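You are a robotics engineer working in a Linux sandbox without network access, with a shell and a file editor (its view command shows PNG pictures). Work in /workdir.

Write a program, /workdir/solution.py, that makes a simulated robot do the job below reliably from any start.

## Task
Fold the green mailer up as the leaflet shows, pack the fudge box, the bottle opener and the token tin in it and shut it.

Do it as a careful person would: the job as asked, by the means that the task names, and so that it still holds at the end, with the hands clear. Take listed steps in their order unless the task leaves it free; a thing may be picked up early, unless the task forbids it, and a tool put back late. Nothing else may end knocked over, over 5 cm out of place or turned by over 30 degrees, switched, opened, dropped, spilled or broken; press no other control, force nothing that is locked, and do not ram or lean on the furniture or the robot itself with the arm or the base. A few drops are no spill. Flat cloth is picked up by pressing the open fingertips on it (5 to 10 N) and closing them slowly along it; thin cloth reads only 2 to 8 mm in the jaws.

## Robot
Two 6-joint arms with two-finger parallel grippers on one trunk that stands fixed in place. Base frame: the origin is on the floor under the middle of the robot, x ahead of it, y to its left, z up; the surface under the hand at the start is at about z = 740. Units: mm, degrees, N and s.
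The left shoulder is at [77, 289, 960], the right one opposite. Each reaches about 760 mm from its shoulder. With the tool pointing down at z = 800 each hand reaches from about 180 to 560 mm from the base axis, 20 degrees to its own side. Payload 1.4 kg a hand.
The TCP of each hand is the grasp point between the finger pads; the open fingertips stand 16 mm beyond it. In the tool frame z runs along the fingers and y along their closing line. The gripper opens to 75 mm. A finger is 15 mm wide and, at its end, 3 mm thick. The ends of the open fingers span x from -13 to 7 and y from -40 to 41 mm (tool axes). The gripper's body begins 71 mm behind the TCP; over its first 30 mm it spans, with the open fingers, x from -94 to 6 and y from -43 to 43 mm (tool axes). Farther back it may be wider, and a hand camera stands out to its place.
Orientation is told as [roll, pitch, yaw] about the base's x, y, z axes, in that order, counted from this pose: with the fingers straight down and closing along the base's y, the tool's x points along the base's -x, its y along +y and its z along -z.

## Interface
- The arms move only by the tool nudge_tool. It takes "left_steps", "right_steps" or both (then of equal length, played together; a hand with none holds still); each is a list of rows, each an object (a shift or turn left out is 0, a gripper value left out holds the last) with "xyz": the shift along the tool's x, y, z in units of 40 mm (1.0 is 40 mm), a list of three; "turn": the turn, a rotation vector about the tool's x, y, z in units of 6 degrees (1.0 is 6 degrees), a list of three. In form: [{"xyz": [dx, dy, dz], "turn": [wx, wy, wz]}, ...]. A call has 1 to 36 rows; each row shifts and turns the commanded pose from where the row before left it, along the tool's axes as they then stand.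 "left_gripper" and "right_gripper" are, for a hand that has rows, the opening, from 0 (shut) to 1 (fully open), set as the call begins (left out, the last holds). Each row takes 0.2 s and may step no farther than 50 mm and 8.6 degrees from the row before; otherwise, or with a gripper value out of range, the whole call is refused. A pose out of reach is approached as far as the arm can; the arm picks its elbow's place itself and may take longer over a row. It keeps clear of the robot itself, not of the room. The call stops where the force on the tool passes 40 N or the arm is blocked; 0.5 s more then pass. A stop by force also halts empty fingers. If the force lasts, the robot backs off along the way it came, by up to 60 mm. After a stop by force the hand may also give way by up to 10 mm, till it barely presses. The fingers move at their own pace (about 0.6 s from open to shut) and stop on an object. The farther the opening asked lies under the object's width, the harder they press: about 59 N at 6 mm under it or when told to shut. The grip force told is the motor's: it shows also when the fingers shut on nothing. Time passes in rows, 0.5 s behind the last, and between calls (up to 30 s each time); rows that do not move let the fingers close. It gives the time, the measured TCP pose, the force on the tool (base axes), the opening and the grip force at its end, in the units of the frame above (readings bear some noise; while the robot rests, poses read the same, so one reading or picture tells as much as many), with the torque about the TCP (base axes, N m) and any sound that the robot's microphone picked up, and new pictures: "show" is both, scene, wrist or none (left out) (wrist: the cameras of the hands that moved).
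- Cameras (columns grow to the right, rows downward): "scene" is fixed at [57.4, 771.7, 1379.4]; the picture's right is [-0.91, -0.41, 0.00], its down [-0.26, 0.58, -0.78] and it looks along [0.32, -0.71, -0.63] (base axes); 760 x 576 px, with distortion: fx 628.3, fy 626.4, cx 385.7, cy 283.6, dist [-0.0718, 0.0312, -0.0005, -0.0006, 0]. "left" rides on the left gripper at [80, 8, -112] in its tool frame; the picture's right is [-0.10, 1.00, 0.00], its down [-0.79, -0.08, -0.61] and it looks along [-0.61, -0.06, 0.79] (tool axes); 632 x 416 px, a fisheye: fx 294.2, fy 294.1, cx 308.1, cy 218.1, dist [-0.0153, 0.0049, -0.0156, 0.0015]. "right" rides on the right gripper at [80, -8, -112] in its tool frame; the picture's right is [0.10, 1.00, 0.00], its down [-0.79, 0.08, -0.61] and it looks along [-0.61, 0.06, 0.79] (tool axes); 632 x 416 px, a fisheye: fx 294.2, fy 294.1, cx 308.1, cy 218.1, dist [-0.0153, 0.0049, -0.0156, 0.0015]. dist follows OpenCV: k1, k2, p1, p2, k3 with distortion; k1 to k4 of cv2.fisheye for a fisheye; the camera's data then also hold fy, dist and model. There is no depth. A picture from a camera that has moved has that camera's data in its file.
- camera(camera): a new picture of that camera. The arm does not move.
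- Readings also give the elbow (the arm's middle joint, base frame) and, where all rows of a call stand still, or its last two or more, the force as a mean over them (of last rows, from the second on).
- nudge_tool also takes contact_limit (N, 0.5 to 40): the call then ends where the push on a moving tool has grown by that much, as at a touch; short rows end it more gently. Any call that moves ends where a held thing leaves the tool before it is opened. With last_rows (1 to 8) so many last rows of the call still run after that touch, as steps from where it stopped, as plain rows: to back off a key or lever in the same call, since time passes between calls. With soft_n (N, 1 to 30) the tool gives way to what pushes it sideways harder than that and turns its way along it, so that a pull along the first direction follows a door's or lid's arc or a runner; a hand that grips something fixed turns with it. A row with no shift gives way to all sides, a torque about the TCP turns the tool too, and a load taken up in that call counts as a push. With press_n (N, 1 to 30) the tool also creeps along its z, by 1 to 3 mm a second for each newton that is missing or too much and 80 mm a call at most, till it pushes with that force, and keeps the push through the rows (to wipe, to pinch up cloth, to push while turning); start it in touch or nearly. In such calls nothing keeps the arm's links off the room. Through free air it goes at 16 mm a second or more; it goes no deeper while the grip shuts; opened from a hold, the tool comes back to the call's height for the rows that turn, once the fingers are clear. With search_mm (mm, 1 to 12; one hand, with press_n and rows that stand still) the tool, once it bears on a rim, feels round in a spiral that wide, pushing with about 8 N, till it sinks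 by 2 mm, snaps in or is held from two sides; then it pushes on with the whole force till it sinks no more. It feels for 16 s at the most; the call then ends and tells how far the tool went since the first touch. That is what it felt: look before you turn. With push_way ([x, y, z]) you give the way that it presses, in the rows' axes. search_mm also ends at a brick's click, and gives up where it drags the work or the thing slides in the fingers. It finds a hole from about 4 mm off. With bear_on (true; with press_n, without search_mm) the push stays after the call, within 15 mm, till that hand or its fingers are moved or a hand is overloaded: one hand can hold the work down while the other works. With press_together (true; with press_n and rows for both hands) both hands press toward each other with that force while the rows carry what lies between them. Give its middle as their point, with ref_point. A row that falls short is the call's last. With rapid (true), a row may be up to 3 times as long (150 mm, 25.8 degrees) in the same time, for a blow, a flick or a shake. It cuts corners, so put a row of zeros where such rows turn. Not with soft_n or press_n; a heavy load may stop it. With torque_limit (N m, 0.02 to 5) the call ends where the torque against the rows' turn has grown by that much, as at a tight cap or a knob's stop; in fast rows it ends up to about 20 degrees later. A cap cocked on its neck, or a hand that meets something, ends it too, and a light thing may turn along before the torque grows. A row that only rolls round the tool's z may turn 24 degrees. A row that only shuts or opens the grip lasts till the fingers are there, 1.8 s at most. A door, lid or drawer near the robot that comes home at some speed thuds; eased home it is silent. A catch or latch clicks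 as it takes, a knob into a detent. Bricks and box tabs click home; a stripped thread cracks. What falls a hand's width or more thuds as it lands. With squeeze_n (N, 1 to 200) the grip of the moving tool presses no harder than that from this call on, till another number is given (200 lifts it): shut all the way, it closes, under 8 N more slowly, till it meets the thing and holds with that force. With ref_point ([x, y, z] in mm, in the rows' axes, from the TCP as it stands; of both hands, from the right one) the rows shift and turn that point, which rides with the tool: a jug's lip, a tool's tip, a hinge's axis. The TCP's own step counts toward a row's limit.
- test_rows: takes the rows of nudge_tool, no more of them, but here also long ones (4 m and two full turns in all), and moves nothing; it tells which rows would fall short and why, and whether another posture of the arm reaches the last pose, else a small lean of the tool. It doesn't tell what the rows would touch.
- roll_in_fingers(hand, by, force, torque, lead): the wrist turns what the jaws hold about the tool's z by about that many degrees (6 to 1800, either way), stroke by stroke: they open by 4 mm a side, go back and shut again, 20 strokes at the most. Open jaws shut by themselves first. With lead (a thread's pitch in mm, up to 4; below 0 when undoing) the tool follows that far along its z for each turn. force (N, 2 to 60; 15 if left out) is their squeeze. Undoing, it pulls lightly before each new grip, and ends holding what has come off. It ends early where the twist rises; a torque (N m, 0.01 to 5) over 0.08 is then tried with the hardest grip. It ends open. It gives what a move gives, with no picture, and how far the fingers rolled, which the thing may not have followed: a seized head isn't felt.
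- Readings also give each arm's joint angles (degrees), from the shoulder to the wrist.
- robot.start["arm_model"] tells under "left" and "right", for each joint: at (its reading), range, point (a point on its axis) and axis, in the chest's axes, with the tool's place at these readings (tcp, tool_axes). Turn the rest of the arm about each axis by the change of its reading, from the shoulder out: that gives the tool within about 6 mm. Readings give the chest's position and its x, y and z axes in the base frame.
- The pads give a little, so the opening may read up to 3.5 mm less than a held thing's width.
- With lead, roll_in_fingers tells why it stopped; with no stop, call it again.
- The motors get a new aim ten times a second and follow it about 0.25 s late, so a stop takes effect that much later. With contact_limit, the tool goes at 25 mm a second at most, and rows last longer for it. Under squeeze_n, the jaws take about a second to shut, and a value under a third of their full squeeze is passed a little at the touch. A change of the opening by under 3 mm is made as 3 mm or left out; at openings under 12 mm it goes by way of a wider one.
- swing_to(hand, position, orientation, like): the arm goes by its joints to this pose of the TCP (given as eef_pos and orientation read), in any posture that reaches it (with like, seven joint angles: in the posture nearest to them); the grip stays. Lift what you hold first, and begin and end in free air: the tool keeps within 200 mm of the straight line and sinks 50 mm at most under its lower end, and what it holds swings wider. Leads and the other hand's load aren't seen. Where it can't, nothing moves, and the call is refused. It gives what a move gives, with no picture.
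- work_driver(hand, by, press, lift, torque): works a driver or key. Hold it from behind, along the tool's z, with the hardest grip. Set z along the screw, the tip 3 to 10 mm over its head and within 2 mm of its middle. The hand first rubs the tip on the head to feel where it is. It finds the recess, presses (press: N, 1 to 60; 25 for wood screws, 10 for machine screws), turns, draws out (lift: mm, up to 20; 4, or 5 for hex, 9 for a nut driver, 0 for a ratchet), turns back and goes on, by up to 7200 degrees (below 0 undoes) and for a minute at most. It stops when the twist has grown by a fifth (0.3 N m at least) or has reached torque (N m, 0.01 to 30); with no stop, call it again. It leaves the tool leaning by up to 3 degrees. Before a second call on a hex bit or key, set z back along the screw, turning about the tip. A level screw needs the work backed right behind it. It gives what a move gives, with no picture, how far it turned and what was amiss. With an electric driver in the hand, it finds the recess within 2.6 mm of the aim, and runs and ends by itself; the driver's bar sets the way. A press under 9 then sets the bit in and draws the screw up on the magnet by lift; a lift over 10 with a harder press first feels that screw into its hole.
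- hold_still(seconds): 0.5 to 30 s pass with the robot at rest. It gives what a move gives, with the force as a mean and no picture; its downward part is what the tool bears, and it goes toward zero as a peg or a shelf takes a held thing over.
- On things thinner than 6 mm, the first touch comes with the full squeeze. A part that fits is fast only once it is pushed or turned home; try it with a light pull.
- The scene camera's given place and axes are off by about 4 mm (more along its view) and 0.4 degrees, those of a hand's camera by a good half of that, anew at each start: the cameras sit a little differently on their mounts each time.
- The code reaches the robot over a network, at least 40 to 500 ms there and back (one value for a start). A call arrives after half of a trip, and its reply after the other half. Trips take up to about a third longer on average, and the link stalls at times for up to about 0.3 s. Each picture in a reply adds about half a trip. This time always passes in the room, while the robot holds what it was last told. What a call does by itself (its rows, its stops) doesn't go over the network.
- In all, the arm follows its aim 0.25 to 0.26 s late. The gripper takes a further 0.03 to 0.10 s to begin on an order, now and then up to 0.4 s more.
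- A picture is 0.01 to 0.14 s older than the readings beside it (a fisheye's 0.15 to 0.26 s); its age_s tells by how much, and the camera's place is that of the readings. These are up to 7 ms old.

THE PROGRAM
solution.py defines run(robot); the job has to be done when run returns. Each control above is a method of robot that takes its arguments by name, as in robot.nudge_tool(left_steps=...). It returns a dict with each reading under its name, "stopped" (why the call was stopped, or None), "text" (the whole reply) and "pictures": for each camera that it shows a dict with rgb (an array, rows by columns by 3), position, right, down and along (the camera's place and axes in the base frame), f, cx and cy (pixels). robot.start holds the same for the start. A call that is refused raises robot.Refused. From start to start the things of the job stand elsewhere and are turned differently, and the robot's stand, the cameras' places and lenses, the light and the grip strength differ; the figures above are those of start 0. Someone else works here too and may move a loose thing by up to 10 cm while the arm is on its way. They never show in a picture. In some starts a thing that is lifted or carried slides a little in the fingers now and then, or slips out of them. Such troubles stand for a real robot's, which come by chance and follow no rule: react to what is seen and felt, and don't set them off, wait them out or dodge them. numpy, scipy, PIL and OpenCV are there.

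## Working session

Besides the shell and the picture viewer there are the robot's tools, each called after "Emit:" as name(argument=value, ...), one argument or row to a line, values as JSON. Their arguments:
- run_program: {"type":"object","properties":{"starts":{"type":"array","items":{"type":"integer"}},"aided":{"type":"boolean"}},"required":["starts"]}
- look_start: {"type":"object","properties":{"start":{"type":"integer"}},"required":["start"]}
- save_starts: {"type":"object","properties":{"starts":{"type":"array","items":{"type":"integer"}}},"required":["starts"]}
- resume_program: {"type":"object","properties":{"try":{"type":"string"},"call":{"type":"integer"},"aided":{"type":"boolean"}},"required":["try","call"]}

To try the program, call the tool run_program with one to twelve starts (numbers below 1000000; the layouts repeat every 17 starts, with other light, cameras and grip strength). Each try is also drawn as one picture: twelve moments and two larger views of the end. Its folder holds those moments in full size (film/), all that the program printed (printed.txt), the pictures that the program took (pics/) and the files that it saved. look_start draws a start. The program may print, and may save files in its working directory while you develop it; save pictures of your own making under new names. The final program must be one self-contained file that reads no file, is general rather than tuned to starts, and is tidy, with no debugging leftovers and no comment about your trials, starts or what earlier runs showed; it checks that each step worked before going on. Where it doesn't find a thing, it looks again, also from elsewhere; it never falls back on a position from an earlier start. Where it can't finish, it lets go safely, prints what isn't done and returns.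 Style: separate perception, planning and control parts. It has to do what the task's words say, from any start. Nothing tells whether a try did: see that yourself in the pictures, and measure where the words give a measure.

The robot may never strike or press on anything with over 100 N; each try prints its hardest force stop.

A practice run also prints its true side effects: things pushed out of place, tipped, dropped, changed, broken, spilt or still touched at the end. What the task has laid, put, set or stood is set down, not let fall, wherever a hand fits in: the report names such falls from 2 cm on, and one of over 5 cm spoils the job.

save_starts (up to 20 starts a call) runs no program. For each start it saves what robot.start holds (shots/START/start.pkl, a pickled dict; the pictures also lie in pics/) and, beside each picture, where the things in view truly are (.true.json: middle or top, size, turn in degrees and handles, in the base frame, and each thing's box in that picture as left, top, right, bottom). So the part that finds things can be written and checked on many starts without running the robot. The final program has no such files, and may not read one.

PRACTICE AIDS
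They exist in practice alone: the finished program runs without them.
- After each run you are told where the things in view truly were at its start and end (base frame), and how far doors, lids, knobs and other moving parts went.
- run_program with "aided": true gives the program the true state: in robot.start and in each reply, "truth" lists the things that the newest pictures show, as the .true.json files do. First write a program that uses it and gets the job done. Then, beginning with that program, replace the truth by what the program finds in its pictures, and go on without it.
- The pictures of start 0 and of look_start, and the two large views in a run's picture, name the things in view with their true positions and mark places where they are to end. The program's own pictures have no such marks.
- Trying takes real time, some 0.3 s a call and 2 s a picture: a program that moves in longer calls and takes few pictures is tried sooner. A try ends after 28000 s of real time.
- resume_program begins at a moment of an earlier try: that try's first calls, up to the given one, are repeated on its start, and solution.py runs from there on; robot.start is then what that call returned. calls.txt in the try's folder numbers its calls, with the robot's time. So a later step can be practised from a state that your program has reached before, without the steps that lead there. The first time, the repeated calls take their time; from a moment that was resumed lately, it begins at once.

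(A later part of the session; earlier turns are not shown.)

```bash
cd /workdir && ls runs | tail -12 && md5sum solution.py && wc -l solution.py
```

```text
055_start103
055_start106
055_start114
055_start119
056_start111
056_start112
056_start113
056_start118
057_start200
057_start201
057_start202
057_start203
8233b346d2db26a3ba3265afbfc9f141  solution.py
1978 solution.py
```

View /workdir/runs/057_start202/film.png

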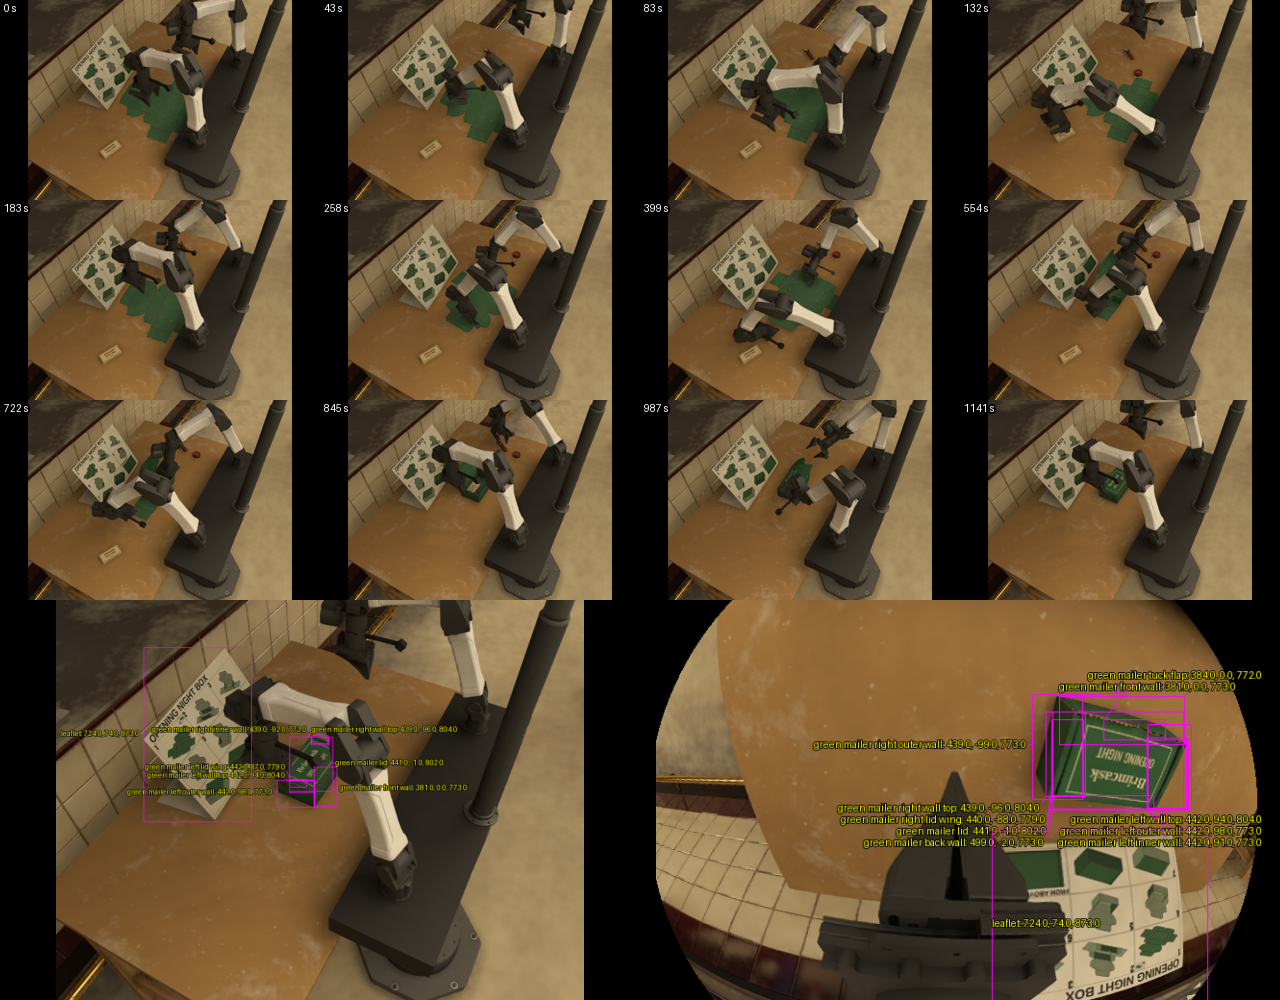

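Emit:
run_program(
  starts=[204,205,206,207,208,209,210,211],
  aided=false,
)

```text
start 204: the program ran to its end; ended at 1080 s after 644 calls; force stops 1, the hardest at 40 N; side effects: none; picture: runs/058_start204/film.png
truly, at the start (base frame, mm): green mailer middle [362.0, 49.0, 741.0], turned 65.0 degrees; fudge box middle [244.0, 335.0, 748.0], turned -111.0 degrees; green mailer inside top [359.0, 50.0, 743.0], turned 65.0 degrees; bottle opener middle [499.0, -297.0, 748.0], turned -38.0 degrees; token tin middle [206.0, -227.0, 748.0], turned -25.0 degrees; green mailer left front ear middle [391.0, -99.0, 741.0], turned to -0.0 degrees (shut 90.0, open 0.0); green mailer left inner wall middle [277.0, -131.0, 741.0], turned to 0.0 degrees (shut 90.0, open 0.0); green mailer left wall top middle [292.0, -100.0, 741.0], turned to 0.0 degrees (shut 90.0, open 0.0); green mailer left outer wall middle [307.0, -69.0, 741.0], turned to -0.0 degrees (shut 90.0, open 0.0); green mailer back wall middle [281.0, 88.0, 741.0], turned to -0.0 degrees (shut 90.0, open 0.0); green mailer lid middle [200.0, 126.0, 741.0], turned to -0.0 degrees (shut 90.0, open 0.0); green mailer left back ear middle [230.0, -22.0, 741.0], turned to 0.0 degrees (shut 90.0, open 0.0); green mailer front wall middle [444.0, 10.0, 741.0], turned to 0.0 degrees (shut 90.0, open 0.0); green mailer left lid wing middle [152.0, 26.0, 741.0], turned to 0.0 degrees (shut 90.0, open 0.0); green mailer right back ear middle [334.0, 196.0, 741.0], turned to 0.0 degrees (shut 90.0, open 0.0); green mailer right lid wing middle [247.0, 226.0, 741.0], turned to 0.0 degrees (shut 90.0, open 0.0)
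truly, at the end (base frame, mm): green mailer left wall top middle [443.0, 100.0, 804.0], turned to 93.5 degrees (shut 90.0, open 0.0); green mailer right wall top middle [440.0, -91.0, 804.0], turned to 93.5 degrees (shut 90.0, open 0.0); green mailer left outer wall middle [443.0, 103.0, 773.0], turned to 89.6 degrees (shut 90.0, open 0.0); green mailer left lid wing middle [444.0, 92.0, 779.0], turned to 89.0 degrees (shut 90.0, open 0.0); green mailer left inner wall middle [443.0, 96.0, 773.0], turned to 85.9 degrees (shut 90.0, open 0.0); green mailer right outer wall middle [440.0, -94.0, 773.0], turned to 89.6 degrees (shut 90.0, open 0.0); green mailer right lid wing middle [441.0, -83.0, 779.0], turned to 89.0 degrees (shut 90.0, open 0.0); green mailer right inner wall middle [440.0, -87.0, 773.0], turned to 85.8 degrees (shut 90.0, open 0.0); green mailer lid middle [442.0, 5.0, 802.0], turned to 91.4 degrees (shut 90.0, open 0.0); green mailer front wall middle [382.0, 5.0, 773.0], turned to 89.5 degrees (shut 90.0, open 0.0); green mailer tuck flap middle [385.0, 5.0, 772.0], turned to 88.2 degrees (shut 90.0, open 0.0); green mailer back wall middle [500.0, 4.0, 773.0], turned to 90.9 degrees (shut 90.0, open 0.0); leaflet middle [751.0, 153.0, 873.0], turned -90.0 degrees
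truly, parts that move: green mailer left front ear turns from 90 (shut) to 0 (open) degrees: -0 at the start, -44.6 to 144.5 on the way, 89.5 at the end; green mailer left inner wall turns from 90 (shut) to 0 (open) degrees: 0 at the start, 0 to 111.6 on the way, 85.9 at the end; green mailer left wall top turns from 90 (shut) to 0 (open) degrees: 0 at the start, 0 to 99.6 on the way, 93.5 at the end; green mailer left outer wall turns from 90 (shut) to 0 (open) degrees: -0 at the start, -0 to 90.4 on the way, 89.6 at the end; green mailer back wall turns from 90 (shut) to 0 (open) degrees: -0 at the start, -0.2 to 160.1 on the way, 90.9 at the end; green mailer lid turns from 90 (shut) to 0 (open) degrees: -0 at the start, -25.9 to 91.5 on the way, 91.4 at the end; green mailer left back ear turns from 90 (shut) to 0 (open) degrees: 0 at the start, -74.6 to 146.8 on the way, 89.5 at the end; green mailer front wall turns from 90 (shut) to 0 (open) degrees: 0 at the start, 0 to 153.8 on the way, 89.5 at the end
Backing off from the step to raise the back wall: stopped in row 5 (left hand): the force on the tool passed its limit at 40 N (the readings are from after the stop); the commanded pose is now the measured one
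Backing off from the step to pack the token tin: the right hand cannot reach [ 380. -243.  810.]
The mailer is folded, packed and shut.

start 205: the program ran to its end; ended at 925 s after 575 calls; force stops 0; side effects: none; picture: runs/058_start205/film.png
truly, at the start (base frame, mm): green mailer middle [428.0, 87.0, 741.0], turned -89.0 degrees; fudge box middle [593.0, 320.0, 748.0], turned -144.0 degrees; green mailer inside top [432.0, 87.0, 743.0], turned -89.0 degrees; bottle opener middle [352.0, -376.0, 748.0], turned 141.0 degrees; token tin middle [316.0, -199.0, 748.0], turned 134.0 degrees; green mailer front wall middle [338.0, 85.0, 741.0], turned to 0.0 degrees (shut 90.0, open 0.0); green mailer left front ear middle [336.0, 206.0, 741.0], turned to -0.0 degrees (shut 90.0, open 0.0); green mailer right front ear middle [341.0, -36.0, 741.0], turned to -0.0 degrees (shut 90.0, open 0.0); green mailer right inner wall middle [432.0, -112.0, 741.0], turned to 0.0 degrees (shut 90.0, open 0.0); green mailer left outer wall middle [425.0, 217.0, 741.0], turned to -0.0 degrees (shut 90.0, open 0.0); green mailer right wall top middle [431.0, -78.0, 741.0], turned to 0.0 degrees (shut 90.0, open 0.0); green mailer left wall top middle [425.0, 252.0, 741.0], turned to 0.0 degrees (shut 90.0, open 0.0); green mailer right outer wall middle [430.0, -43.0, 741.0], turned to -0.0 degrees (shut 90.0, open 0.0); green mailer back wall middle [518.0, 89.0, 741.0], turned to -0.0 degrees (shut 90.0, open 0.0); green mailer left inner wall middle [424.0, 286.0, 741.0], turned to 0.0 degrees (shut 90.0, open 0.0); green mailer left back ear middle [515.0, 210.0, 741.0], turned to 0.0 degrees (shut 90.0, open 0.0)
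truly, at the end (base frame, mm): green mailer left wall top middle [442.0, 102.0, 804.0], turned to 94.6 degrees (shut 90.0, open 0.0); green mailer right wall top middle [433.0, -88.0, 804.0], turned to 93.6 degrees (shut 90.0, open 0.0); green mailer left outer wall middle [443.0, 105.0, 773.0], turned to 89.6 degrees (shut 90.0, open 0.0); green mailer left lid wing middle [443.0, 94.0, 779.0], turned to 89.0 degrees (shut 90.0, open 0.0); green mailer left inner wall middle [442.0, 98.0, 773.0], turned to 84.7 degrees (shut 90.0, open 0.0); green mailer right outer wall middle [433.0, -92.0, 773.0], turned to 89.6 degrees (shut 90.0, open 0.0); green mailer right lid wing middle [434.0, -81.0, 779.0], turned to 89.0 degrees (shut 90.0, open 0.0); green mailer right inner wall middle [433.0, -85.0, 773.0], turned to 85.8 degrees (shut 90.0, open 0.0); green mailer lid middle [438.0, 7.0, 802.0], turned to 91.5 degrees (shut 90.0, open 0.0); green mailer front wall middle [378.0, 10.0, 773.0], turned to 89.5 degrees (shut 90.0, open 0.0); green mailer tuck flap middle [382.0, 9.0, 772.0], turned to 88.1 degrees (shut 90.0, open 0.0); green mailer back wall middle [496.0, 4.0, 773.0], turned to 90.8 degrees (shut 90.0, open 0.0)
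truly, parts that move: green mailer front wall turns from 90 (shut) to 0 (open) degrees: 0 at the start, -0.1 to 157.2 on the way, 89.5 at the end; green mailer left front ear turns from 90 (shut) to 0 (open) degrees: -0 at the start, -55.2 to 144.7 on the way, 89.5 at the end; green mailer right front ear turns from 90 (shut) to 0 (open) degrees: -0 at the start, -55.2 to 144.9 on the way, 89.5 at the end; green mailer right inner wall turns from 90 (shut) to 0 (open) degrees: 0 at the start, 0 to 111.9 on the way, 85.8 at the end; green mailer left outer wall turns from 90 (shut) to 0 (open) degrees: -0 at the start, -0.1 to 90.4 on the way, 89.6 at the end; green mailer right wall top turns from 90 (shut) to 0 (open) degrees: 0 at the start, 0 to 98 on the way, 93.6 at the end; green mailer left wall top turns from 90 (shut) to 0 (open) degrees: 0 at the start, -0.6 to 99.6 on the way, 94.6 at the end; green mailer right outer wall turns from 90 (shut) to 0 (open) degrees: -0 at the start, -0 to 90.7 on the way, 89.6 at the end
The mailer is folded, packed and shut.

start 206: the program ran to its end; ended at 966 s after 594 calls; force stops 0; side effects: none; picture: runs/058_start206/film.png
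truly, at the start (base frame, mm): green mailer middle [480.0, 88.0, 741.0], turned 176.0 degrees; fudge box middle [513.0, 330.0, 748.0], turned -172.0 degrees; green mailer inside top [480.0, 84.0, 743.0], turned 176.0 degrees; bottle opener middle [519.0, -334.0, 748.0], turned 176.0 degrees; token tin middle [366.0, -216.0, 748.0], turned 48.0 degrees; green mailer right lid wing middle [359.0, -85.0, 741.0], turned to 0.0 degrees (shut 90.0, open 0.0); green mailer right inner wall middle [281.0, 101.0, 741.0], turned to 0.0 degrees (shut 90.0, open 0.0); green mailer right wall top middle [315.0, 98.0, 741.0], turned to 0.0 degrees (shut 90.0, open 0.0); green mailer right front ear middle [365.0, 185.0, 741.0], turned to -0.0 degrees (shut 90.0, open 0.0); green mailer right outer wall middle [350.0, 96.0, 741.0], turned to -0.0 degrees (shut 90.0, open 0.0); green mailer right back ear middle [353.0, 7.0, 741.0], turned to 0.0 degrees (shut 90.0, open 0.0); green mailer tuck flap middle [463.0, -176.0, 741.0], turned to -0.0 degrees (shut 90.0, open 0.0); green mailer lid middle [469.0, -91.0, 741.0], turned to -0.0 degrees (shut 90.0, open 0.0); green mailer front wall middle [486.0, 178.0, 741.0], turned to 0.0 degrees (shut 90.0, open 0.0); green mailer back wall middle [474.0, -2.0, 741.0], turned to -0.0 degrees (shut 90.0, open 0.0); green mailer left lid wing middle [579.0, -99.0, 741.0], turned to 0.0 degrees (shut 90.0, open 0.0)
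truly, at the end (base frame, mm): green mailer left wall top middle [445.0, 103.0, 804.0], turned to 93.2 degrees (shut 90.0, open 0.0); green mailer right wall top middle [435.0, -87.0, 804.0], turned to 93.4 degrees (shut 90.0, open 0.0); green mailer left outer wall middle [445.0, 107.0, 773.0], turned to 89.6 degrees (shut 90.0, open 0.0); green mailer left lid wing middle [445.0, 96.0, 779.0], turned to 88.8 degrees (shut 90.0, open 0.0); green mailer left inner wall middle [444.0, 100.0, 773.0], turned to 86.3 degrees (shut 90.0, open 0.0); green mailer right outer wall middle [435.0, -90.0, 773.0], turned to 89.6 degrees (shut 90.0, open 0.0); green mailer right lid wing middle [436.0, -79.0, 779.0], turned to 89.0 degrees (shut 90.0, open 0.0); green mailer right inner wall middle [435.0, -83.0, 773.0], turned to 86.0 degrees (shut 90.0, open 0.0); green mailer lid middle [440.0, 8.0, 802.0], turned to 91.4 degrees (shut 90.0, open 0.0); green mailer front wall middle [380.0, 11.0, 773.0], turned to 89.3 degrees (shut 90.0, open 0.0); green mailer tuck flap middle [384.0, 11.0, 772.0], turned to 88.2 degrees (shut 90.0, open 0.0); green mailer back wall middle [498.0, 5.0, 773.0], turned to 90.9 degrees (shut 90.0, open 0.0)
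truly, parts that move: green mailer right lid wing turns from 90 (shut) to 0 (open) degrees: 0 at the start, -23.1 to 97.4 on the way, 89 at the end; green mailer right inner wall turns from 90 (shut) to 0 (open) degrees: 0 at the start, 0 to 112.7 on the way, 86 at the end; green mailer right wall top turns from 90 (shut) to 0 (open) degrees: 0 at the start, -0.3 to 97.8 on the way, 93.4 at the end; green mailer right front ear turns from 90 (shut) to 0 (open) degrees: -0 at the start, -51.4 to 149.2 on the way, 89.5 at the end; green mailer right outer wall turns from 90 (shut) to 0 (open) degrees: -0 at the start, -0.1 to 91.1 on the way, 89.6 at the end; green mailer right back ear turns from 90 (shut) to 0 (open) degrees: 0 at the start, -74.5 to 143.7 on the way, 89.5 at the end; green mailer tuck flap turns from 90 (shut) to 0 (open) degrees: -0 at the start, -0.1 to 110.8 on the way, 88.2 at the end; green mailer lid turns from 90 (shut) to 0 (open) degrees: -0 at the start, -27.5 to 91.4 on the way, 91.4 at the end
The mailer is folded, packed and shut.

start 207: the program ran to its end; ended at 1009 s after 598 calls; force stops 0; side effects: none; picture: runs/058_start207/film.png
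truly, at the start (base frame, mm): green mailer middle [362.0, -13.0, 741.0], turned -122.0 degrees; fudge box middle [423.0, 450.0, 748.0], turned 77.0 degrees; green mailer inside top [366.0, -15.0, 743.0], turned -122.0 degrees; bottle opener middle [504.0, -336.0, 748.0], turned -177.0 degrees; token tin middle [307.0, -312.0, 748.0], turned -152.0 degrees; green mailer right back ear middle [373.0, -163.0, 741.0], turned to 0.0 degrees (shut 90.0, open 0.0); green mailer right wall top middle [274.0, -152.0, 741.0], turned to 0.0 degrees (shut 90.0, open 0.0); green mailer right outer wall middle [293.0, -123.0, 741.0], turned to -0.0 degrees (shut 90.0, open 0.0); green mailer right inner wall middle [256.0, -181.0, 741.0], turned to 0.0 degrees (shut 90.0, open 0.0); green mailer right lid wing middle [456.0, -202.0, 741.0], turned to 0.0 degrees (shut 90.0, open 0.0); green mailer front wall middle [286.0, 36.0, 741.0], turned to 0.0 degrees (shut 90.0, open 0.0); green mailer back wall middle [439.0, -61.0, 741.0], turned to -0.0 degrees (shut 90.0, open 0.0); green mailer right front ear middle [222.0, -68.0, 741.0], turned to -0.0 degrees (shut 90.0, open 0.0); green mailer lid middle [514.0, -108.0, 741.0], turned to -0.0 degrees (shut 90.0, open 0.0); green mailer left front ear middle [351.0, 138.0, 741.0], turned to -0.0 degrees (shut 90.0, open 0.0); green mailer left outer wall middle [431.0, 98.0, 741.0], turned to -0.0 degrees (shut 90.0, open 0.0)
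truly, at the end (base frame, mm): green mailer left wall top middle [429.0, 109.0, 804.0], turned to 93.3 degrees (shut 90.0, open 0.0); green mailer right wall top middle [422.0, -81.0, 804.0], turned to 93.4 degrees (shut 90.0, open 0.0); green mailer left outer wall middle [429.0, 113.0, 773.0], turned to 89.6 degrees (shut 90.0, open 0.0); green mailer left lid wing middle [429.0, 102.0, 779.0], turned to 89.0 degrees (shut 90.0, open 0.0); green mailer left inner wall middle [429.0, 106.0, 773.0], turned to 86.1 degrees (shut 90.0, open 0.0); green mailer right outer wall middle [422.0, -84.0, 773.0], turned to 89.6 degrees (shut 90.0, open 0.0); green mailer right lid wing middle [423.0, -73.0, 779.0], turned to 89.0 degrees (shut 90.0, open 0.0); green mailer right inner wall middle [422.0, -77.0, 773.0], turned to 86.0 degrees (shut 90.0, open 0.0); green mailer lid middle [426.0, 14.0, 802.0], turned to 91.5 degrees (shut 90.0, open 0.0); green mailer front wall middle [366.0, 16.0, 773.0], turned to 89.5 degrees (shut 90.0, open 0.0); green mailer tuck flap middle [369.0, 16.0, 772.0], turned to 88.1 degrees (shut 90.0, open 0.0); green mailer back wall middle [484.0, 12.0, 773.0], turned to 90.8 degrees (shut 90.0, open 0.0)
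truly, parts that move: green mailer right back ear turns from 90 (shut) to 0 (open) degrees: 0 at the start, -76.8 to 147.4 on the way, 89.5 at the end; green mailer right wall top turns from 90 (shut) to 0 (open) degrees: 0 at the start, 0 to 98.5 on the way, 93.4 at the end; green mailer right outer wall turns from 90 (shut) to 0 (open) degrees: -0 at the start, -0.1 to 90.4 on the way, 89.6 at the end; green mailer right inner wall turns from 90 (shut) to 0 (open) degrees: 0 at the start, -0.1 to 113.1 on the way, 86 at the end; green mailer right lid wing turns from 90 (shut) to 0 (open) degrees: 0 at the start, -24.4 to 95.9 on the way, 89 at the end; green mailer front wall turns from 90 (shut) to 0 (open) degrees: 0 at the start, 0 to 156.5 on the way, 89.5 at the end; green mailer back wall turns from 90 (shut) to 0 (open) degrees: -0 at the start, -0.1 to 160.8 on the way, 90.8 at the end; green mailer right front ear turns from 90 (shut) to 0 (open) degrees: -0 at the start, -53.7 to 146.5 on the way, 89.5 at the end
The mailer is folded, packed and shut.

start 208: the program ran to its end; ended at 1140 s after 669 calls; force stops 0; side effects: none; picture: runs/058_start208/film.png
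truly, at the start (base frame, mm): green mailer middle [391.0, -108.0, 741.0], turned 26.0 degrees; fudge box middle [374.0, 326.0, 748.0], turned -40.0 degrees; green mailer inside top [389.0, -104.0, 743.0], turned 26.0 degrees; bottle opener middle [487.0, -338.0, 748.0], turned -63.0 degrees; token tin middle [236.0, -382.0, 748.0], turned 33.0 degrees; green mailer lid middle [312.0, 54.0, 741.0], turned to -0.0 degrees (shut 90.0, open 0.0); green mailer left lid wing middle [213.0, 6.0, 741.0], turned to 0.0 degrees (shut 90.0, open 0.0); green mailer back wall middle [351.0, -26.0, 741.0], turned to -0.0 degrees (shut 90.0, open 0.0); green mailer left back ear middle [243.0, -80.0, 741.0], turned to 0.0 degrees (shut 90.0, open 0.0); green mailer tuck flap middle [275.0, 130.0, 741.0], turned to -0.0 degrees (shut 90.0, open 0.0); green mailer right lid wing middle [411.0, 103.0, 741.0], turned to 0.0 degrees (shut 90.0, open 0.0); green mailer left outer wall middle [274.0, -164.0, 741.0], turned to -0.0 degrees (shut 90.0, open 0.0); green mailer right back ear middle [461.0, 26.0, 741.0], turned to 0.0 degrees (shut 90.0, open 0.0); green mailer left front ear middle [321.0, -241.0, 741.0], turned to -0.0 degrees (shut 90.0, open 0.0); green mailer left wall top middle [243.0, -180.0, 741.0], turned to 0.0 degrees (shut 90.0, open 0.0); green mailer left inner wall middle [212.0, -195.0, 741.0], turned to 0.0 degrees (shut 90.0, open 0.0)
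truly, at the end (base frame, mm): green mailer left wall top middle [452.0, 101.0, 804.0], turned to 93.4 degrees (shut 90.0, open 0.0); green mailer right wall top middle [432.0, -89.0, 804.0], turned to 93.2 degrees (shut 90.0, open 0.0); green mailer left outer wall middle [452.0, 104.0, 773.0], turned to 89.6 degrees (shut 90.0, open 0.0); green mailer left lid wing middle [452.0, 93.0, 779.0], turned to 89.0 degrees (shut 90.0, open 0.0); green mailer left inner wall middle [452.0, 97.0, 773.0], turned to 86.0 degrees (shut 90.0, open 0.0); green mailer right outer wall middle [432.0, -92.0, 773.0], turned to 89.6 degrees (shut 90.0, open 0.0); green mailer right lid wing middle [434.0, -81.0, 779.0], turned to 89.0 degrees (shut 90.0, open 0.0); green mailer right inner wall middle [433.0, -85.0, 773.0], turned to 86.2 degrees (shut 90.0, open 0.0); green mailer lid middle [443.0, 6.0, 802.0], turned to 91.5 degrees (shut 90.0, open 0.0); green mailer front wall middle [383.0, 12.0, 773.0], turned to 89.3 degrees (shut 90.0, open 0.0); green mailer tuck flap middle [386.0, 12.0, 772.0], turned to 88.1 degrees (shut 90.0, open 0.0); green mailer back wall middle [500.0, 0.0, 773.0], turned to 90.8 degrees (shut 90.0, open 0.0); leaflet middle [730.0, -17.0, 873.0], turned -95.0 degrees
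truly, parts that move: green mailer lid turns from 90 (shut) to 0 (open) degrees: -0 at the start, -24.7 to 91.5 on the way, 91.5 at the end; green mailer left lid wing turns from 90 (shut) to 0 (open) degrees: 0 at the start, -11.4 to 92.6 on the way, 89 at the end; green mailer back wall turns from 90 (shut) to 0 (open) degrees: -0 at the start, -0.2 to 160.2 on the way, 90.8 at the end; green mailer left back ear turns from 90 (shut) to 0 (open) degrees: 0 at the start, -74.8 to 147.4 on the way, 89.5 at the end; green mailer tuck flap turns from 90 (shut) to 0 (open) degrees: -0 at the start, -2.7 to 114.6 on the way, 88.1 at the end; green mailer right lid wing turns from 90 (shut) to 0 (open) degrees: 0 at the start, -24.8 to 96.8 on the way, 89 at the end; green mailer left outer wall turns from 90 (shut) to 0 (open) degrees: -0 at the start, -0 to 90.4 on the way, 89.6 at the end; green mailer right back ear turns from 90 (shut) to 0 (open) degrees: 0 at the start, -74.8 to 145.2 on the way, 89.5 at the end
Backing off from the step to tuck the lid in: a hand fell short of its pose
The mailer is folded, packed and shut.

start 209: the program ran to its end; ended at 981 s after 568 calls; force stops 0; side effects: none; picture: runs/058_start209/film.png
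truly, at the start (base frame, mm): green mailer middle [438.0, 137.0, 741.0], turned -97.0 degrees; fudge box middle [392.0, 455.0, 748.0], turned -19.0 degrees; green mailer inside top [442.0, 137.0, 743.0], turned -97.0 degrees; bottle opener middle [437.0, -274.0, 748.0], turned -105.0 degrees; token tin middle [622.0, -96.0, 748.0], turned 67.0 degrees; green mailer right inner wall middle [412.0, -60.0, 741.0], turned to 0.0 degrees (shut 90.0, open 0.0); green mailer right wall top middle [416.0, -26.0, 741.0], turned to 0.0 degrees (shut 90.0, open 0.0); green mailer right front ear middle [334.0, 29.0, 741.0], turned to -0.0 degrees (shut 90.0, open 0.0); green mailer right outer wall middle [421.0, 8.0, 741.0], turned to -0.0 degrees (shut 90.0, open 0.0); green mailer left front ear middle [365.0, 269.0, 741.0], turned to -0.0 degrees (shut 90.0, open 0.0); green mailer front wall middle [348.0, 149.0, 741.0], turned to 0.0 degrees (shut 90.0, open 0.0); green mailer right back ear middle [510.0, 6.0, 741.0], turned to 0.0 degrees (shut 90.0, open 0.0); green mailer left outer wall middle [455.0, 266.0, 741.0], turned to -0.0 degrees (shut 90.0, open 0.0); green mailer left wall top middle [459.0, 301.0, 741.0], turned to 0.0 degrees (shut 90.0, open 0.0); green mailer left inner wall middle [464.0, 335.0, 741.0], turned to 0.0 degrees (shut 90.0, open 0.0); green mailer left back ear middle [542.0, 246.0, 741.0], turned to 0.0 degrees (shut 90.0, open 0.0)
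truly, at the end (base frame, mm): green mailer left wall top middle [437.0, 99.0, 804.0], turned to 93.8 degrees (shut 90.0, open 0.0); green mailer right wall top middle [425.0, -91.0, 804.0], turned to 93.8 degrees (shut 90.0, open 0.0); green mailer left outer wall middle [437.0, 103.0, 773.0], turned to 89.6 degrees (shut 90.0, open 0.0); green mailer left lid wing middle [437.0, 91.0, 779.0], turned to 89.0 degrees (shut 90.0, open 0.0); green mailer left inner wall middle [436.0, 95.0, 773.0], turned to 85.6 degrees (shut 90.0, open 0.0); green mailer right outer wall middle [424.0, -94.0, 773.0], turned to 89.6 degrees (shut 90.0, open 0.0); green mailer right lid wing middle [426.0, -83.0, 779.0], turned to 89.0 degrees (shut 90.0, open 0.0); green mailer right inner wall middle [425.0, -87.0, 773.0], turned to 85.6 degrees (shut 90.0, open 0.0); green mailer lid middle [431.0, 4.0, 802.0], turned to 91.3 degrees (shut 90.0, open 0.0); green mailer front wall middle [371.0, 8.0, 773.0], turned to 89.4 degrees (shut 90.0, open 0.0); green mailer tuck flap middle [374.0, 8.0, 772.0], turned to 88.2 degrees (shut 90.0, open 0.0); green mailer back wall middle [489.0, 0.0, 773.0], turned to 91.0 degrees (shut 90.0, open 0.0)
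truly, parts that move: green mailer right inner wall turns from 90 (shut) to 0 (open) degrees: 0 at the start, 0 to 110.5 on the way, 85.6 at the end; green mailer right wall top turns from 90 (shut) to 0 (open) degrees: 0 at the start, 0 to 98.2 on the way, 93.8 at the end; green mailer right front ear turns from 90 (shut) to 0 (open) degrees: -0 at the start, -54.3 to 144.6 on the way, 89.5 at the end; green mailer right outer wall turns from 90 (shut) to 0 (open) degrees: -0 at the start, -0 to 90.7 on the way, 89.6 at the end; green mailer left front ear turns from 90 (shut) to 0 (open) degrees: -0 at the start, -54.3 to 148.8 on the way, 89.5 at the end; green mailer front wall turns from 90 (shut) to 0 (open) degrees: 0 at the start, -0.1 to 156.7 on the way, 89.4 at the end; green mailer right back ear turns from 90 (shut) to 0 (open) degrees: 0 at the start, -75.3 to 145 on the way, 89.5 at the end; green mailer left outer wall turns from 90 (shut) to 0 (open) degrees: -0 at the start, -0.1 to 90.4 on the way, 89.6 at the end
The mailer is folded, packed and shut.

start 210: the program ran to its end; ended at 1053 s after 573 calls; force stops 0; side effects: none; picture: runs/058_start210/film.png
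truly, at the start (base frame, mm): green mailer middle [432.0, 162.0, 741.0], turned -70.0 degrees; fudge box middle [340.0, 460.0, 748.0], turned -114.0 degrees; green mailer inside top [436.0, 164.0, 743.0], turned -70.0 degrees; bottle opener middle [330.0, -302.0, 748.0], turned 149.0 degrees; token tin middle [610.0, -87.0, 748.0], turned -169.0 degrees; green mailer left front ear middle [307.0, 246.0, 741.0], turned to -0.0 degrees (shut 90.0, open 0.0); green mailer left outer wall middle [388.0, 285.0, 741.0], turned to -0.0 degrees (shut 90.0, open 0.0); green mailer left wall top middle [377.0, 317.0, 741.0], turned to 0.0 degrees (shut 90.0, open 0.0); green mailer front wall middle [347.0, 132.0, 741.0], turned to 0.0 degrees (shut 90.0, open 0.0); green mailer left inner wall middle [365.0, 350.0, 741.0], turned to 0.0 degrees (shut 90.0, open 0.0); green mailer right front ear middle [389.0, 18.0, 741.0], turned to -0.0 degrees (shut 90.0, open 0.0); green mailer left back ear middle [475.0, 306.0, 741.0], turned to 0.0 degrees (shut 90.0, open 0.0); green mailer back wall middle [518.0, 193.0, 741.0], turned to -0.0 degrees (shut 90.0, open 0.0); green mailer right inner wall middle [499.0, -25.0, 741.0], turned to 0.0 degrees (shut 90.0, open 0.0); green mailer right wall top middle [488.0, 7.0, 741.0], turned to 0.0 degrees (shut 90.0, open 0.0); green mailer right outer wall middle [476.0, 40.0, 741.0], turned to -0.0 degrees (shut 90.0, open 0.0)
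truly, at the end (base frame, mm): green mailer left wall top middle [445.0, 105.0, 804.0], turned to 93.4 degrees (shut 90.0, open 0.0); green mailer right wall top middle [436.0, -86.0, 804.0], turned to 93.5 degrees (shut 90.0, open 0.0); green mailer left outer wall middle [445.0, 108.0, 773.0], turned to 89.6 degrees (shut 90.0, open 0.0); green mailer left lid wing middle [446.0, 97.0, 779.0], turned to 89.0 degrees (shut 90.0, open 0.0); green mailer left inner wall middle [445.0, 101.0, 773.0], turned to 85.9 degrees (shut 90.0, open 0.0); green mailer right outer wall middle [435.0, -89.0, 773.0], turned to 89.6 degrees (shut 90.0, open 0.0); green mailer right lid wing middle [437.0, -78.0, 779.0], turned to 89.0 degrees (shut 90.0, open 0.0); green mailer right inner wall middle [436.0, -82.0, 773.0], turned to 85.9 degrees (shut 90.0, open 0.0); green mailer lid middle [441.0, 9.0, 802.0], turned to 91.4 degrees (shut 90.0, open 0.0); green mailer front wall middle [381.0, 12.0, 773.0], turned to 89.4 degrees (shut 90.0, open 0.0); green mailer tuck flap middle [384.0, 12.0, 772.0], turned to 88.2 degrees (shut 90.0, open 0.0); green mailer back wall middle [499.0, 7.0, 773.0], turned to 90.9 degrees (shut 90.0, open 0.0)
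truly, parts that move: green mailer left front ear turns from 90 (shut) to 0 (open) degrees: -0 at the start, -66.4 to 149 on the way, 89.5 at the end; green mailer left outer wall turns from 90 (shut) to 0 (open) degrees: -0 at the start, -0 to 90.4 on the way, 89.6 at the end; green mailer left wall top turns from 90 (shut) to 0 (open) degrees: 0 at the start, -0.2 to 99.7 on the way, 93.4 at the end; green mailer front wall turns from 90 (shut) to 0 (open) degrees: 0 at the start, -0.1 to 160.4 on the way, 89.4 at the end; green mailer left inner wall turns from 90 (shut) to 0 (open) degrees: 0 at the start, -0.1 to 112.8 on the way, 85.9 at the end; green mailer right front ear turns from 90 (shut) to 0 (open) degrees: -0 at the start, -66.4 to 149.3 on the way, 89.5 at the end; green mailer left back ear turns from 90 (shut) to 0 (open) degrees: 0 at the start, -74.9 to 147.5 on the way, 89.5 at the end; green mailer back wall turns from 90 (shut) to 0 (open) degrees: -0 at the start, -0.2 to 160.2 on the way, 90.9 at the end
The mailer is folded, packed and shut.

start 211: the program ran to its end; ended at 832 s after 470 calls; force stops 1, the hardest at 40 N; side effects: none; picture: runs/058_start211/film.png
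truly, at the start (base frame, mm): green mailer middle [503.0, -48.0, 741.0], turned 42.0 degrees; fudge box middle [526.0, 233.0, 748.0], turned -97.0 degrees; green mailer inside top [501.0, -45.0, 743.0], turned 42.0 degrees; bottle opener middle [704.0, -279.0, 748.0], turned 90.0 degrees; token tin middle [425.0, -353.0, 748.0], turned -107.0 degrees; green mailer left lid wing middle [300.0, 11.0, 741.0], turned to 0.0 degrees (shut 90.0, open 0.0); green mailer tuck flap middle [325.0, 148.0, 741.0], turned to -0.0 degrees (shut 90.0, open 0.0); green mailer lid middle [383.0, 84.0, 741.0], turned to -0.0 degrees (shut 90.0, open 0.0); green mailer left inner wall middle [356.0, -182.0, 741.0], turned to 0.0 degrees (shut 90.0, open 0.0); green mailer left wall top middle [381.0, -159.0, 741.0], turned to 0.0 degrees (shut 90.0, open 0.0); green mailer left back ear middle [354.0, -64.0, 741.0], turned to 0.0 degrees (shut 90.0, open 0.0); green mailer left outer wall middle [407.0, -136.0, 741.0], turned to -0.0 degrees (shut 90.0, open 0.0); green mailer back wall middle [442.0, 19.0, 741.0], turned to -0.0 degrees (shut 90.0, open 0.0); green mailer left front ear middle [473.0, -196.0, 741.0], turned to -0.0 degrees (shut 90.0, open 0.0); green mailer right lid wing middle [464.0, 159.0, 741.0], turned to 0.0 degrees (shut 90.0, open 0.0); green mailer right back ear middle [533.0, 99.0, 741.0], turned to 0.0 degrees (shut 90.0, open 0.0)
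truly, at the end (base frame, mm): green mailer middle [412.0, 8.0, 741.0], turned -90.0 degrees; fudge box middle [438.0, 37.0, 751.0], turned 90.0 degrees; green mailer inside top [416.0, 8.0, 743.0], turned -90.0 degrees; bottle opener middle [706.0, -279.0, 748.0], turned 89.0 degrees; token tin middle [417.0, -377.0, 748.0], turned -106.0 degrees; green mailer left lid wing middle [482.0, 119.0, 862.0], turned to 0.2 degrees (shut 90.0, open 0.0); green mailer right lid wing middle [483.0, -102.0, 862.0], turned to 0.2 degrees (shut 90.0, open 0.0); green mailer left wall top middle [412.0, 103.0, 804.0], turned to 93.1 degrees (shut 90.0, open 0.0); green mailer right wall top middle [412.0, -87.0, 804.0], turned to 93.3 degrees (shut 90.0, open 0.0); green mailer left outer wall middle [412.0, 107.0, 773.0], turned to 89.6 degrees (shut 90.0, open 0.0); green mailer left inner wall middle [412.0, 100.0, 773.0], turned to 86.2 degrees (shut 90.0, open 0.0); green mailer right front ear middle [379.0, -87.0, 772.0], turned to 89.5 degrees (shut 90.0, open 0.0); green mailer right outer wall middle [412.0, -90.0, 773.0], turned to 89.6 degrees (shut 90.0, open 0.0); green mailer right inner wall middle [412.0, -83.0, 773.0], turned to 86.1 degrees (shut 90.0, open 0.0); green mailer tuck flap middle [490.0, 8.0, 945.0], turned to 17.5 degrees (shut 90.0, open 0.0); green mailer lid middle [483.0, 8.0, 861.0], turned to -9.8 degrees (shut 90.0, open 0.0)
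truly, parts that move: green mailer left lid wing turns from 90 (shut) to 0 (open) degrees: 0 at the start, 0 to 0.3 on the way, 0.2 at the end; green mailer tuck flap turns from 90 (shut) to 0 (open) degrees: -0 at the start, -0.1 to 52.1 on the way, 17.5 at the end; green mailer lid turns from 90 (shut) to 0 (open) degrees: -0 at the start, -25.8 to 13.3 on the way, -9.8 at the end; green mailer left inner wall turns from 90 (shut) to 0 (open) degrees: 0 at the start, -0.1 to 111.4 on the way, 86.2 at the end; green mailer left wall top turns from 90 (shut) to 0 (open) degrees: 0 at the start, -0.2 to 99.7 on the way, 93.1 at the end; green mailer left back ear turns from 90 (shut) to 0 (open) degrees: 0 at the start, -75.3 to 143 on the way, 89.5 at the end; green mailer left outer wall turns from 90 (shut) to 0 (open) degrees: -0 at the start, -0.4 to 90.4 on the way, 89.6 at the end; green mailer back wall turns from 90 (shut) to 0 (open) degrees: -0 at the start, -0 to 160.3 on the way, 89.2 at the end
Backing off from the step to pack the bottle opener: stopped in row 5 (right hand): the force on the tool passed its limit at 40 N (the readings are from after the stop); the commanded pose is now the measured one
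Stopped: it did not work to pack the bottle opener. Not done: pack the bottle opener, pack the token tin, crease the lid, fold the wings, crease the tuck, tuck the lid in, shut the lid.
```

View /workdir/runs/058_start211/film.png

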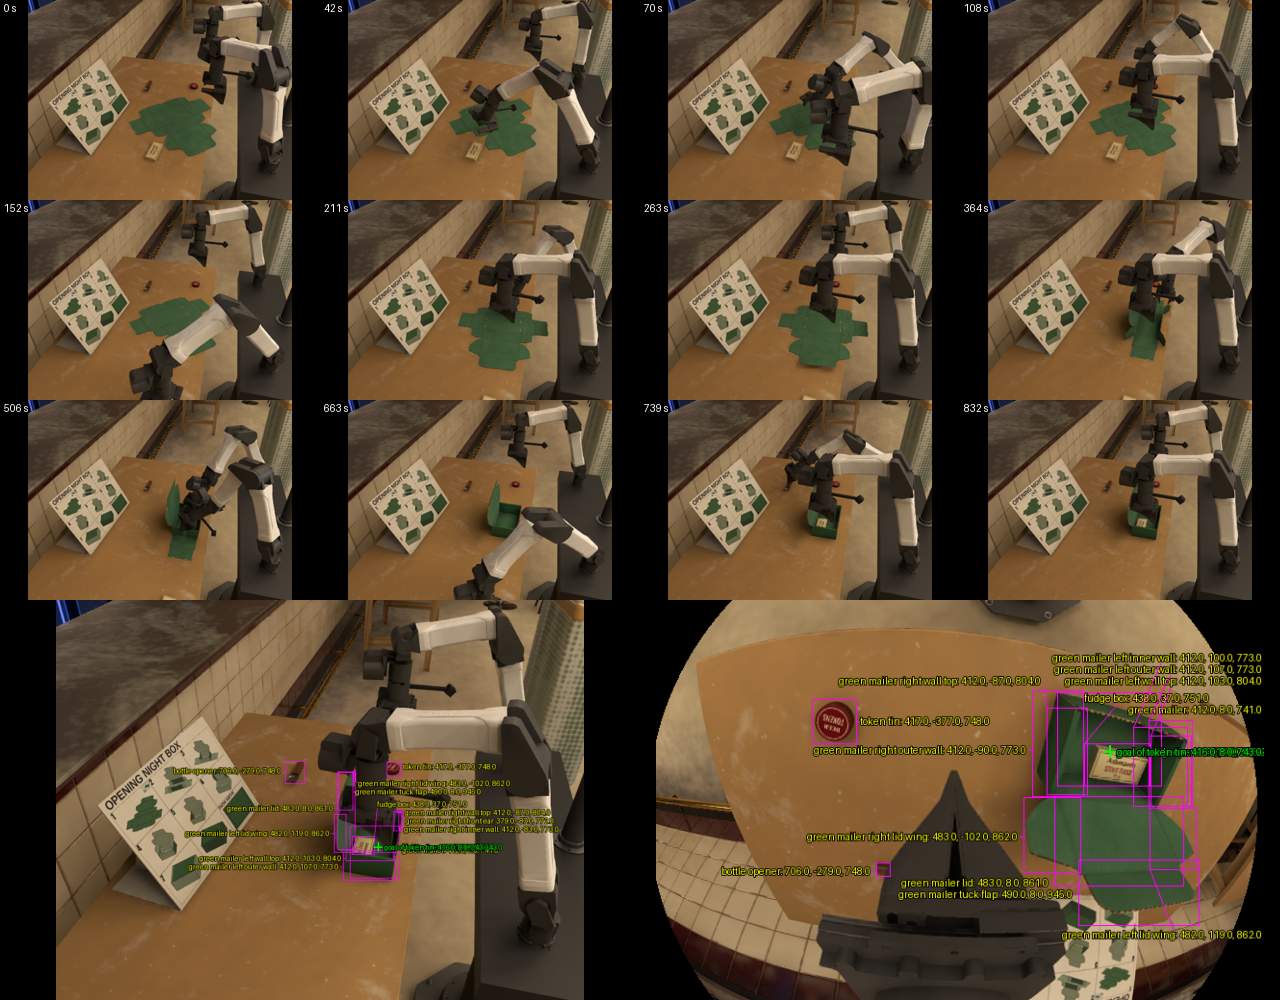

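```bash
cd /workdir && cat runs/058_start211/printed.txt && ls runs/058_start211 && tail -60 runs/058_start211/calls.txt | cut -c1-260
```

```text
Backing off from the step to pack the bottle opener: stopped in row 5 (right hand): the force on the tool passed its limit at 40 N (the readings are from after the stop); the commanded pose is now the measured one
Stopped: it did not work to pack the bottle opener. Not done: pack the bottle opener, pack the token tin, crease the lid, fold the wings, crease the tuck, tuck the lid in, shut the lid.
calls.txt
film
film.png
pics
printed.txt
solution.py
411 736.4 s nudge_tool
412 737.5 s nudge_tool
413 738.8 s nudge_tool
414 740.3 s nudge_tool
415 742.0 s nudge_tool
416 742.8 s swing_to
417 743.8 s swing_to
418 746.5 s nudge_tool
419 748.2 s nudge_tool
420 751.0 s nudge_tool
421 751.2 s camera
422 751.5 s camera
423 755.1 s nudge_tool
424 755.4 s camera
425 757.2 s nudge_tool
426 758.3 s nudge_tool
427 759.4 s nudge_tool
428 760.5 s nudge_tool
429 761.8 s nudge_tool
430 763.3 s nudge_tool
431 766.2 s nudge_tool
432 768.4 s nudge_tool
433 770.7 s nudge_tool
434 770.9 s camera
435 771.2 s camera
436 776.3 s nudge_tool
437 776.5 s camera
438 781.7 s nudge_tool
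439 781.9 s camera
440 782.3 s camera
441 785.9 s nudge_tool
442 786.1 s camera
443 788.0 s nudge_tool
444 789.1 s nudge_tool
445 790.2 s nudge_tool
446 791.5 s nudge_tool
447 793.0 s nudge_tool
448 796.0 s nudge_tool
449 798.2 s nudge_tool
450 800.6 s nudge_tool
451 800.8 s camera
452 801.2 s camera
453 806.3 s nudge_tool
454 806.5 s camera
455 811.8 s nudge_tool
456 812.0 s camera
457 812.3 s camera
458 815.9 s nudge_tool
459 816.1 s camera
460 817.9 s nudge_tool
461 819.0 s nudge_tool
462 820.1 s nudge_tool
463 821.2 s nudge_tool
464 822.5 s nudge_tool
465 824.0 s nudge_tool
466 826.9 s nudge_tool
467 829.0 s nudge_tool
468 831.4 s nudge_tool
469 831.6 s camera
470 832.0 s camera
```

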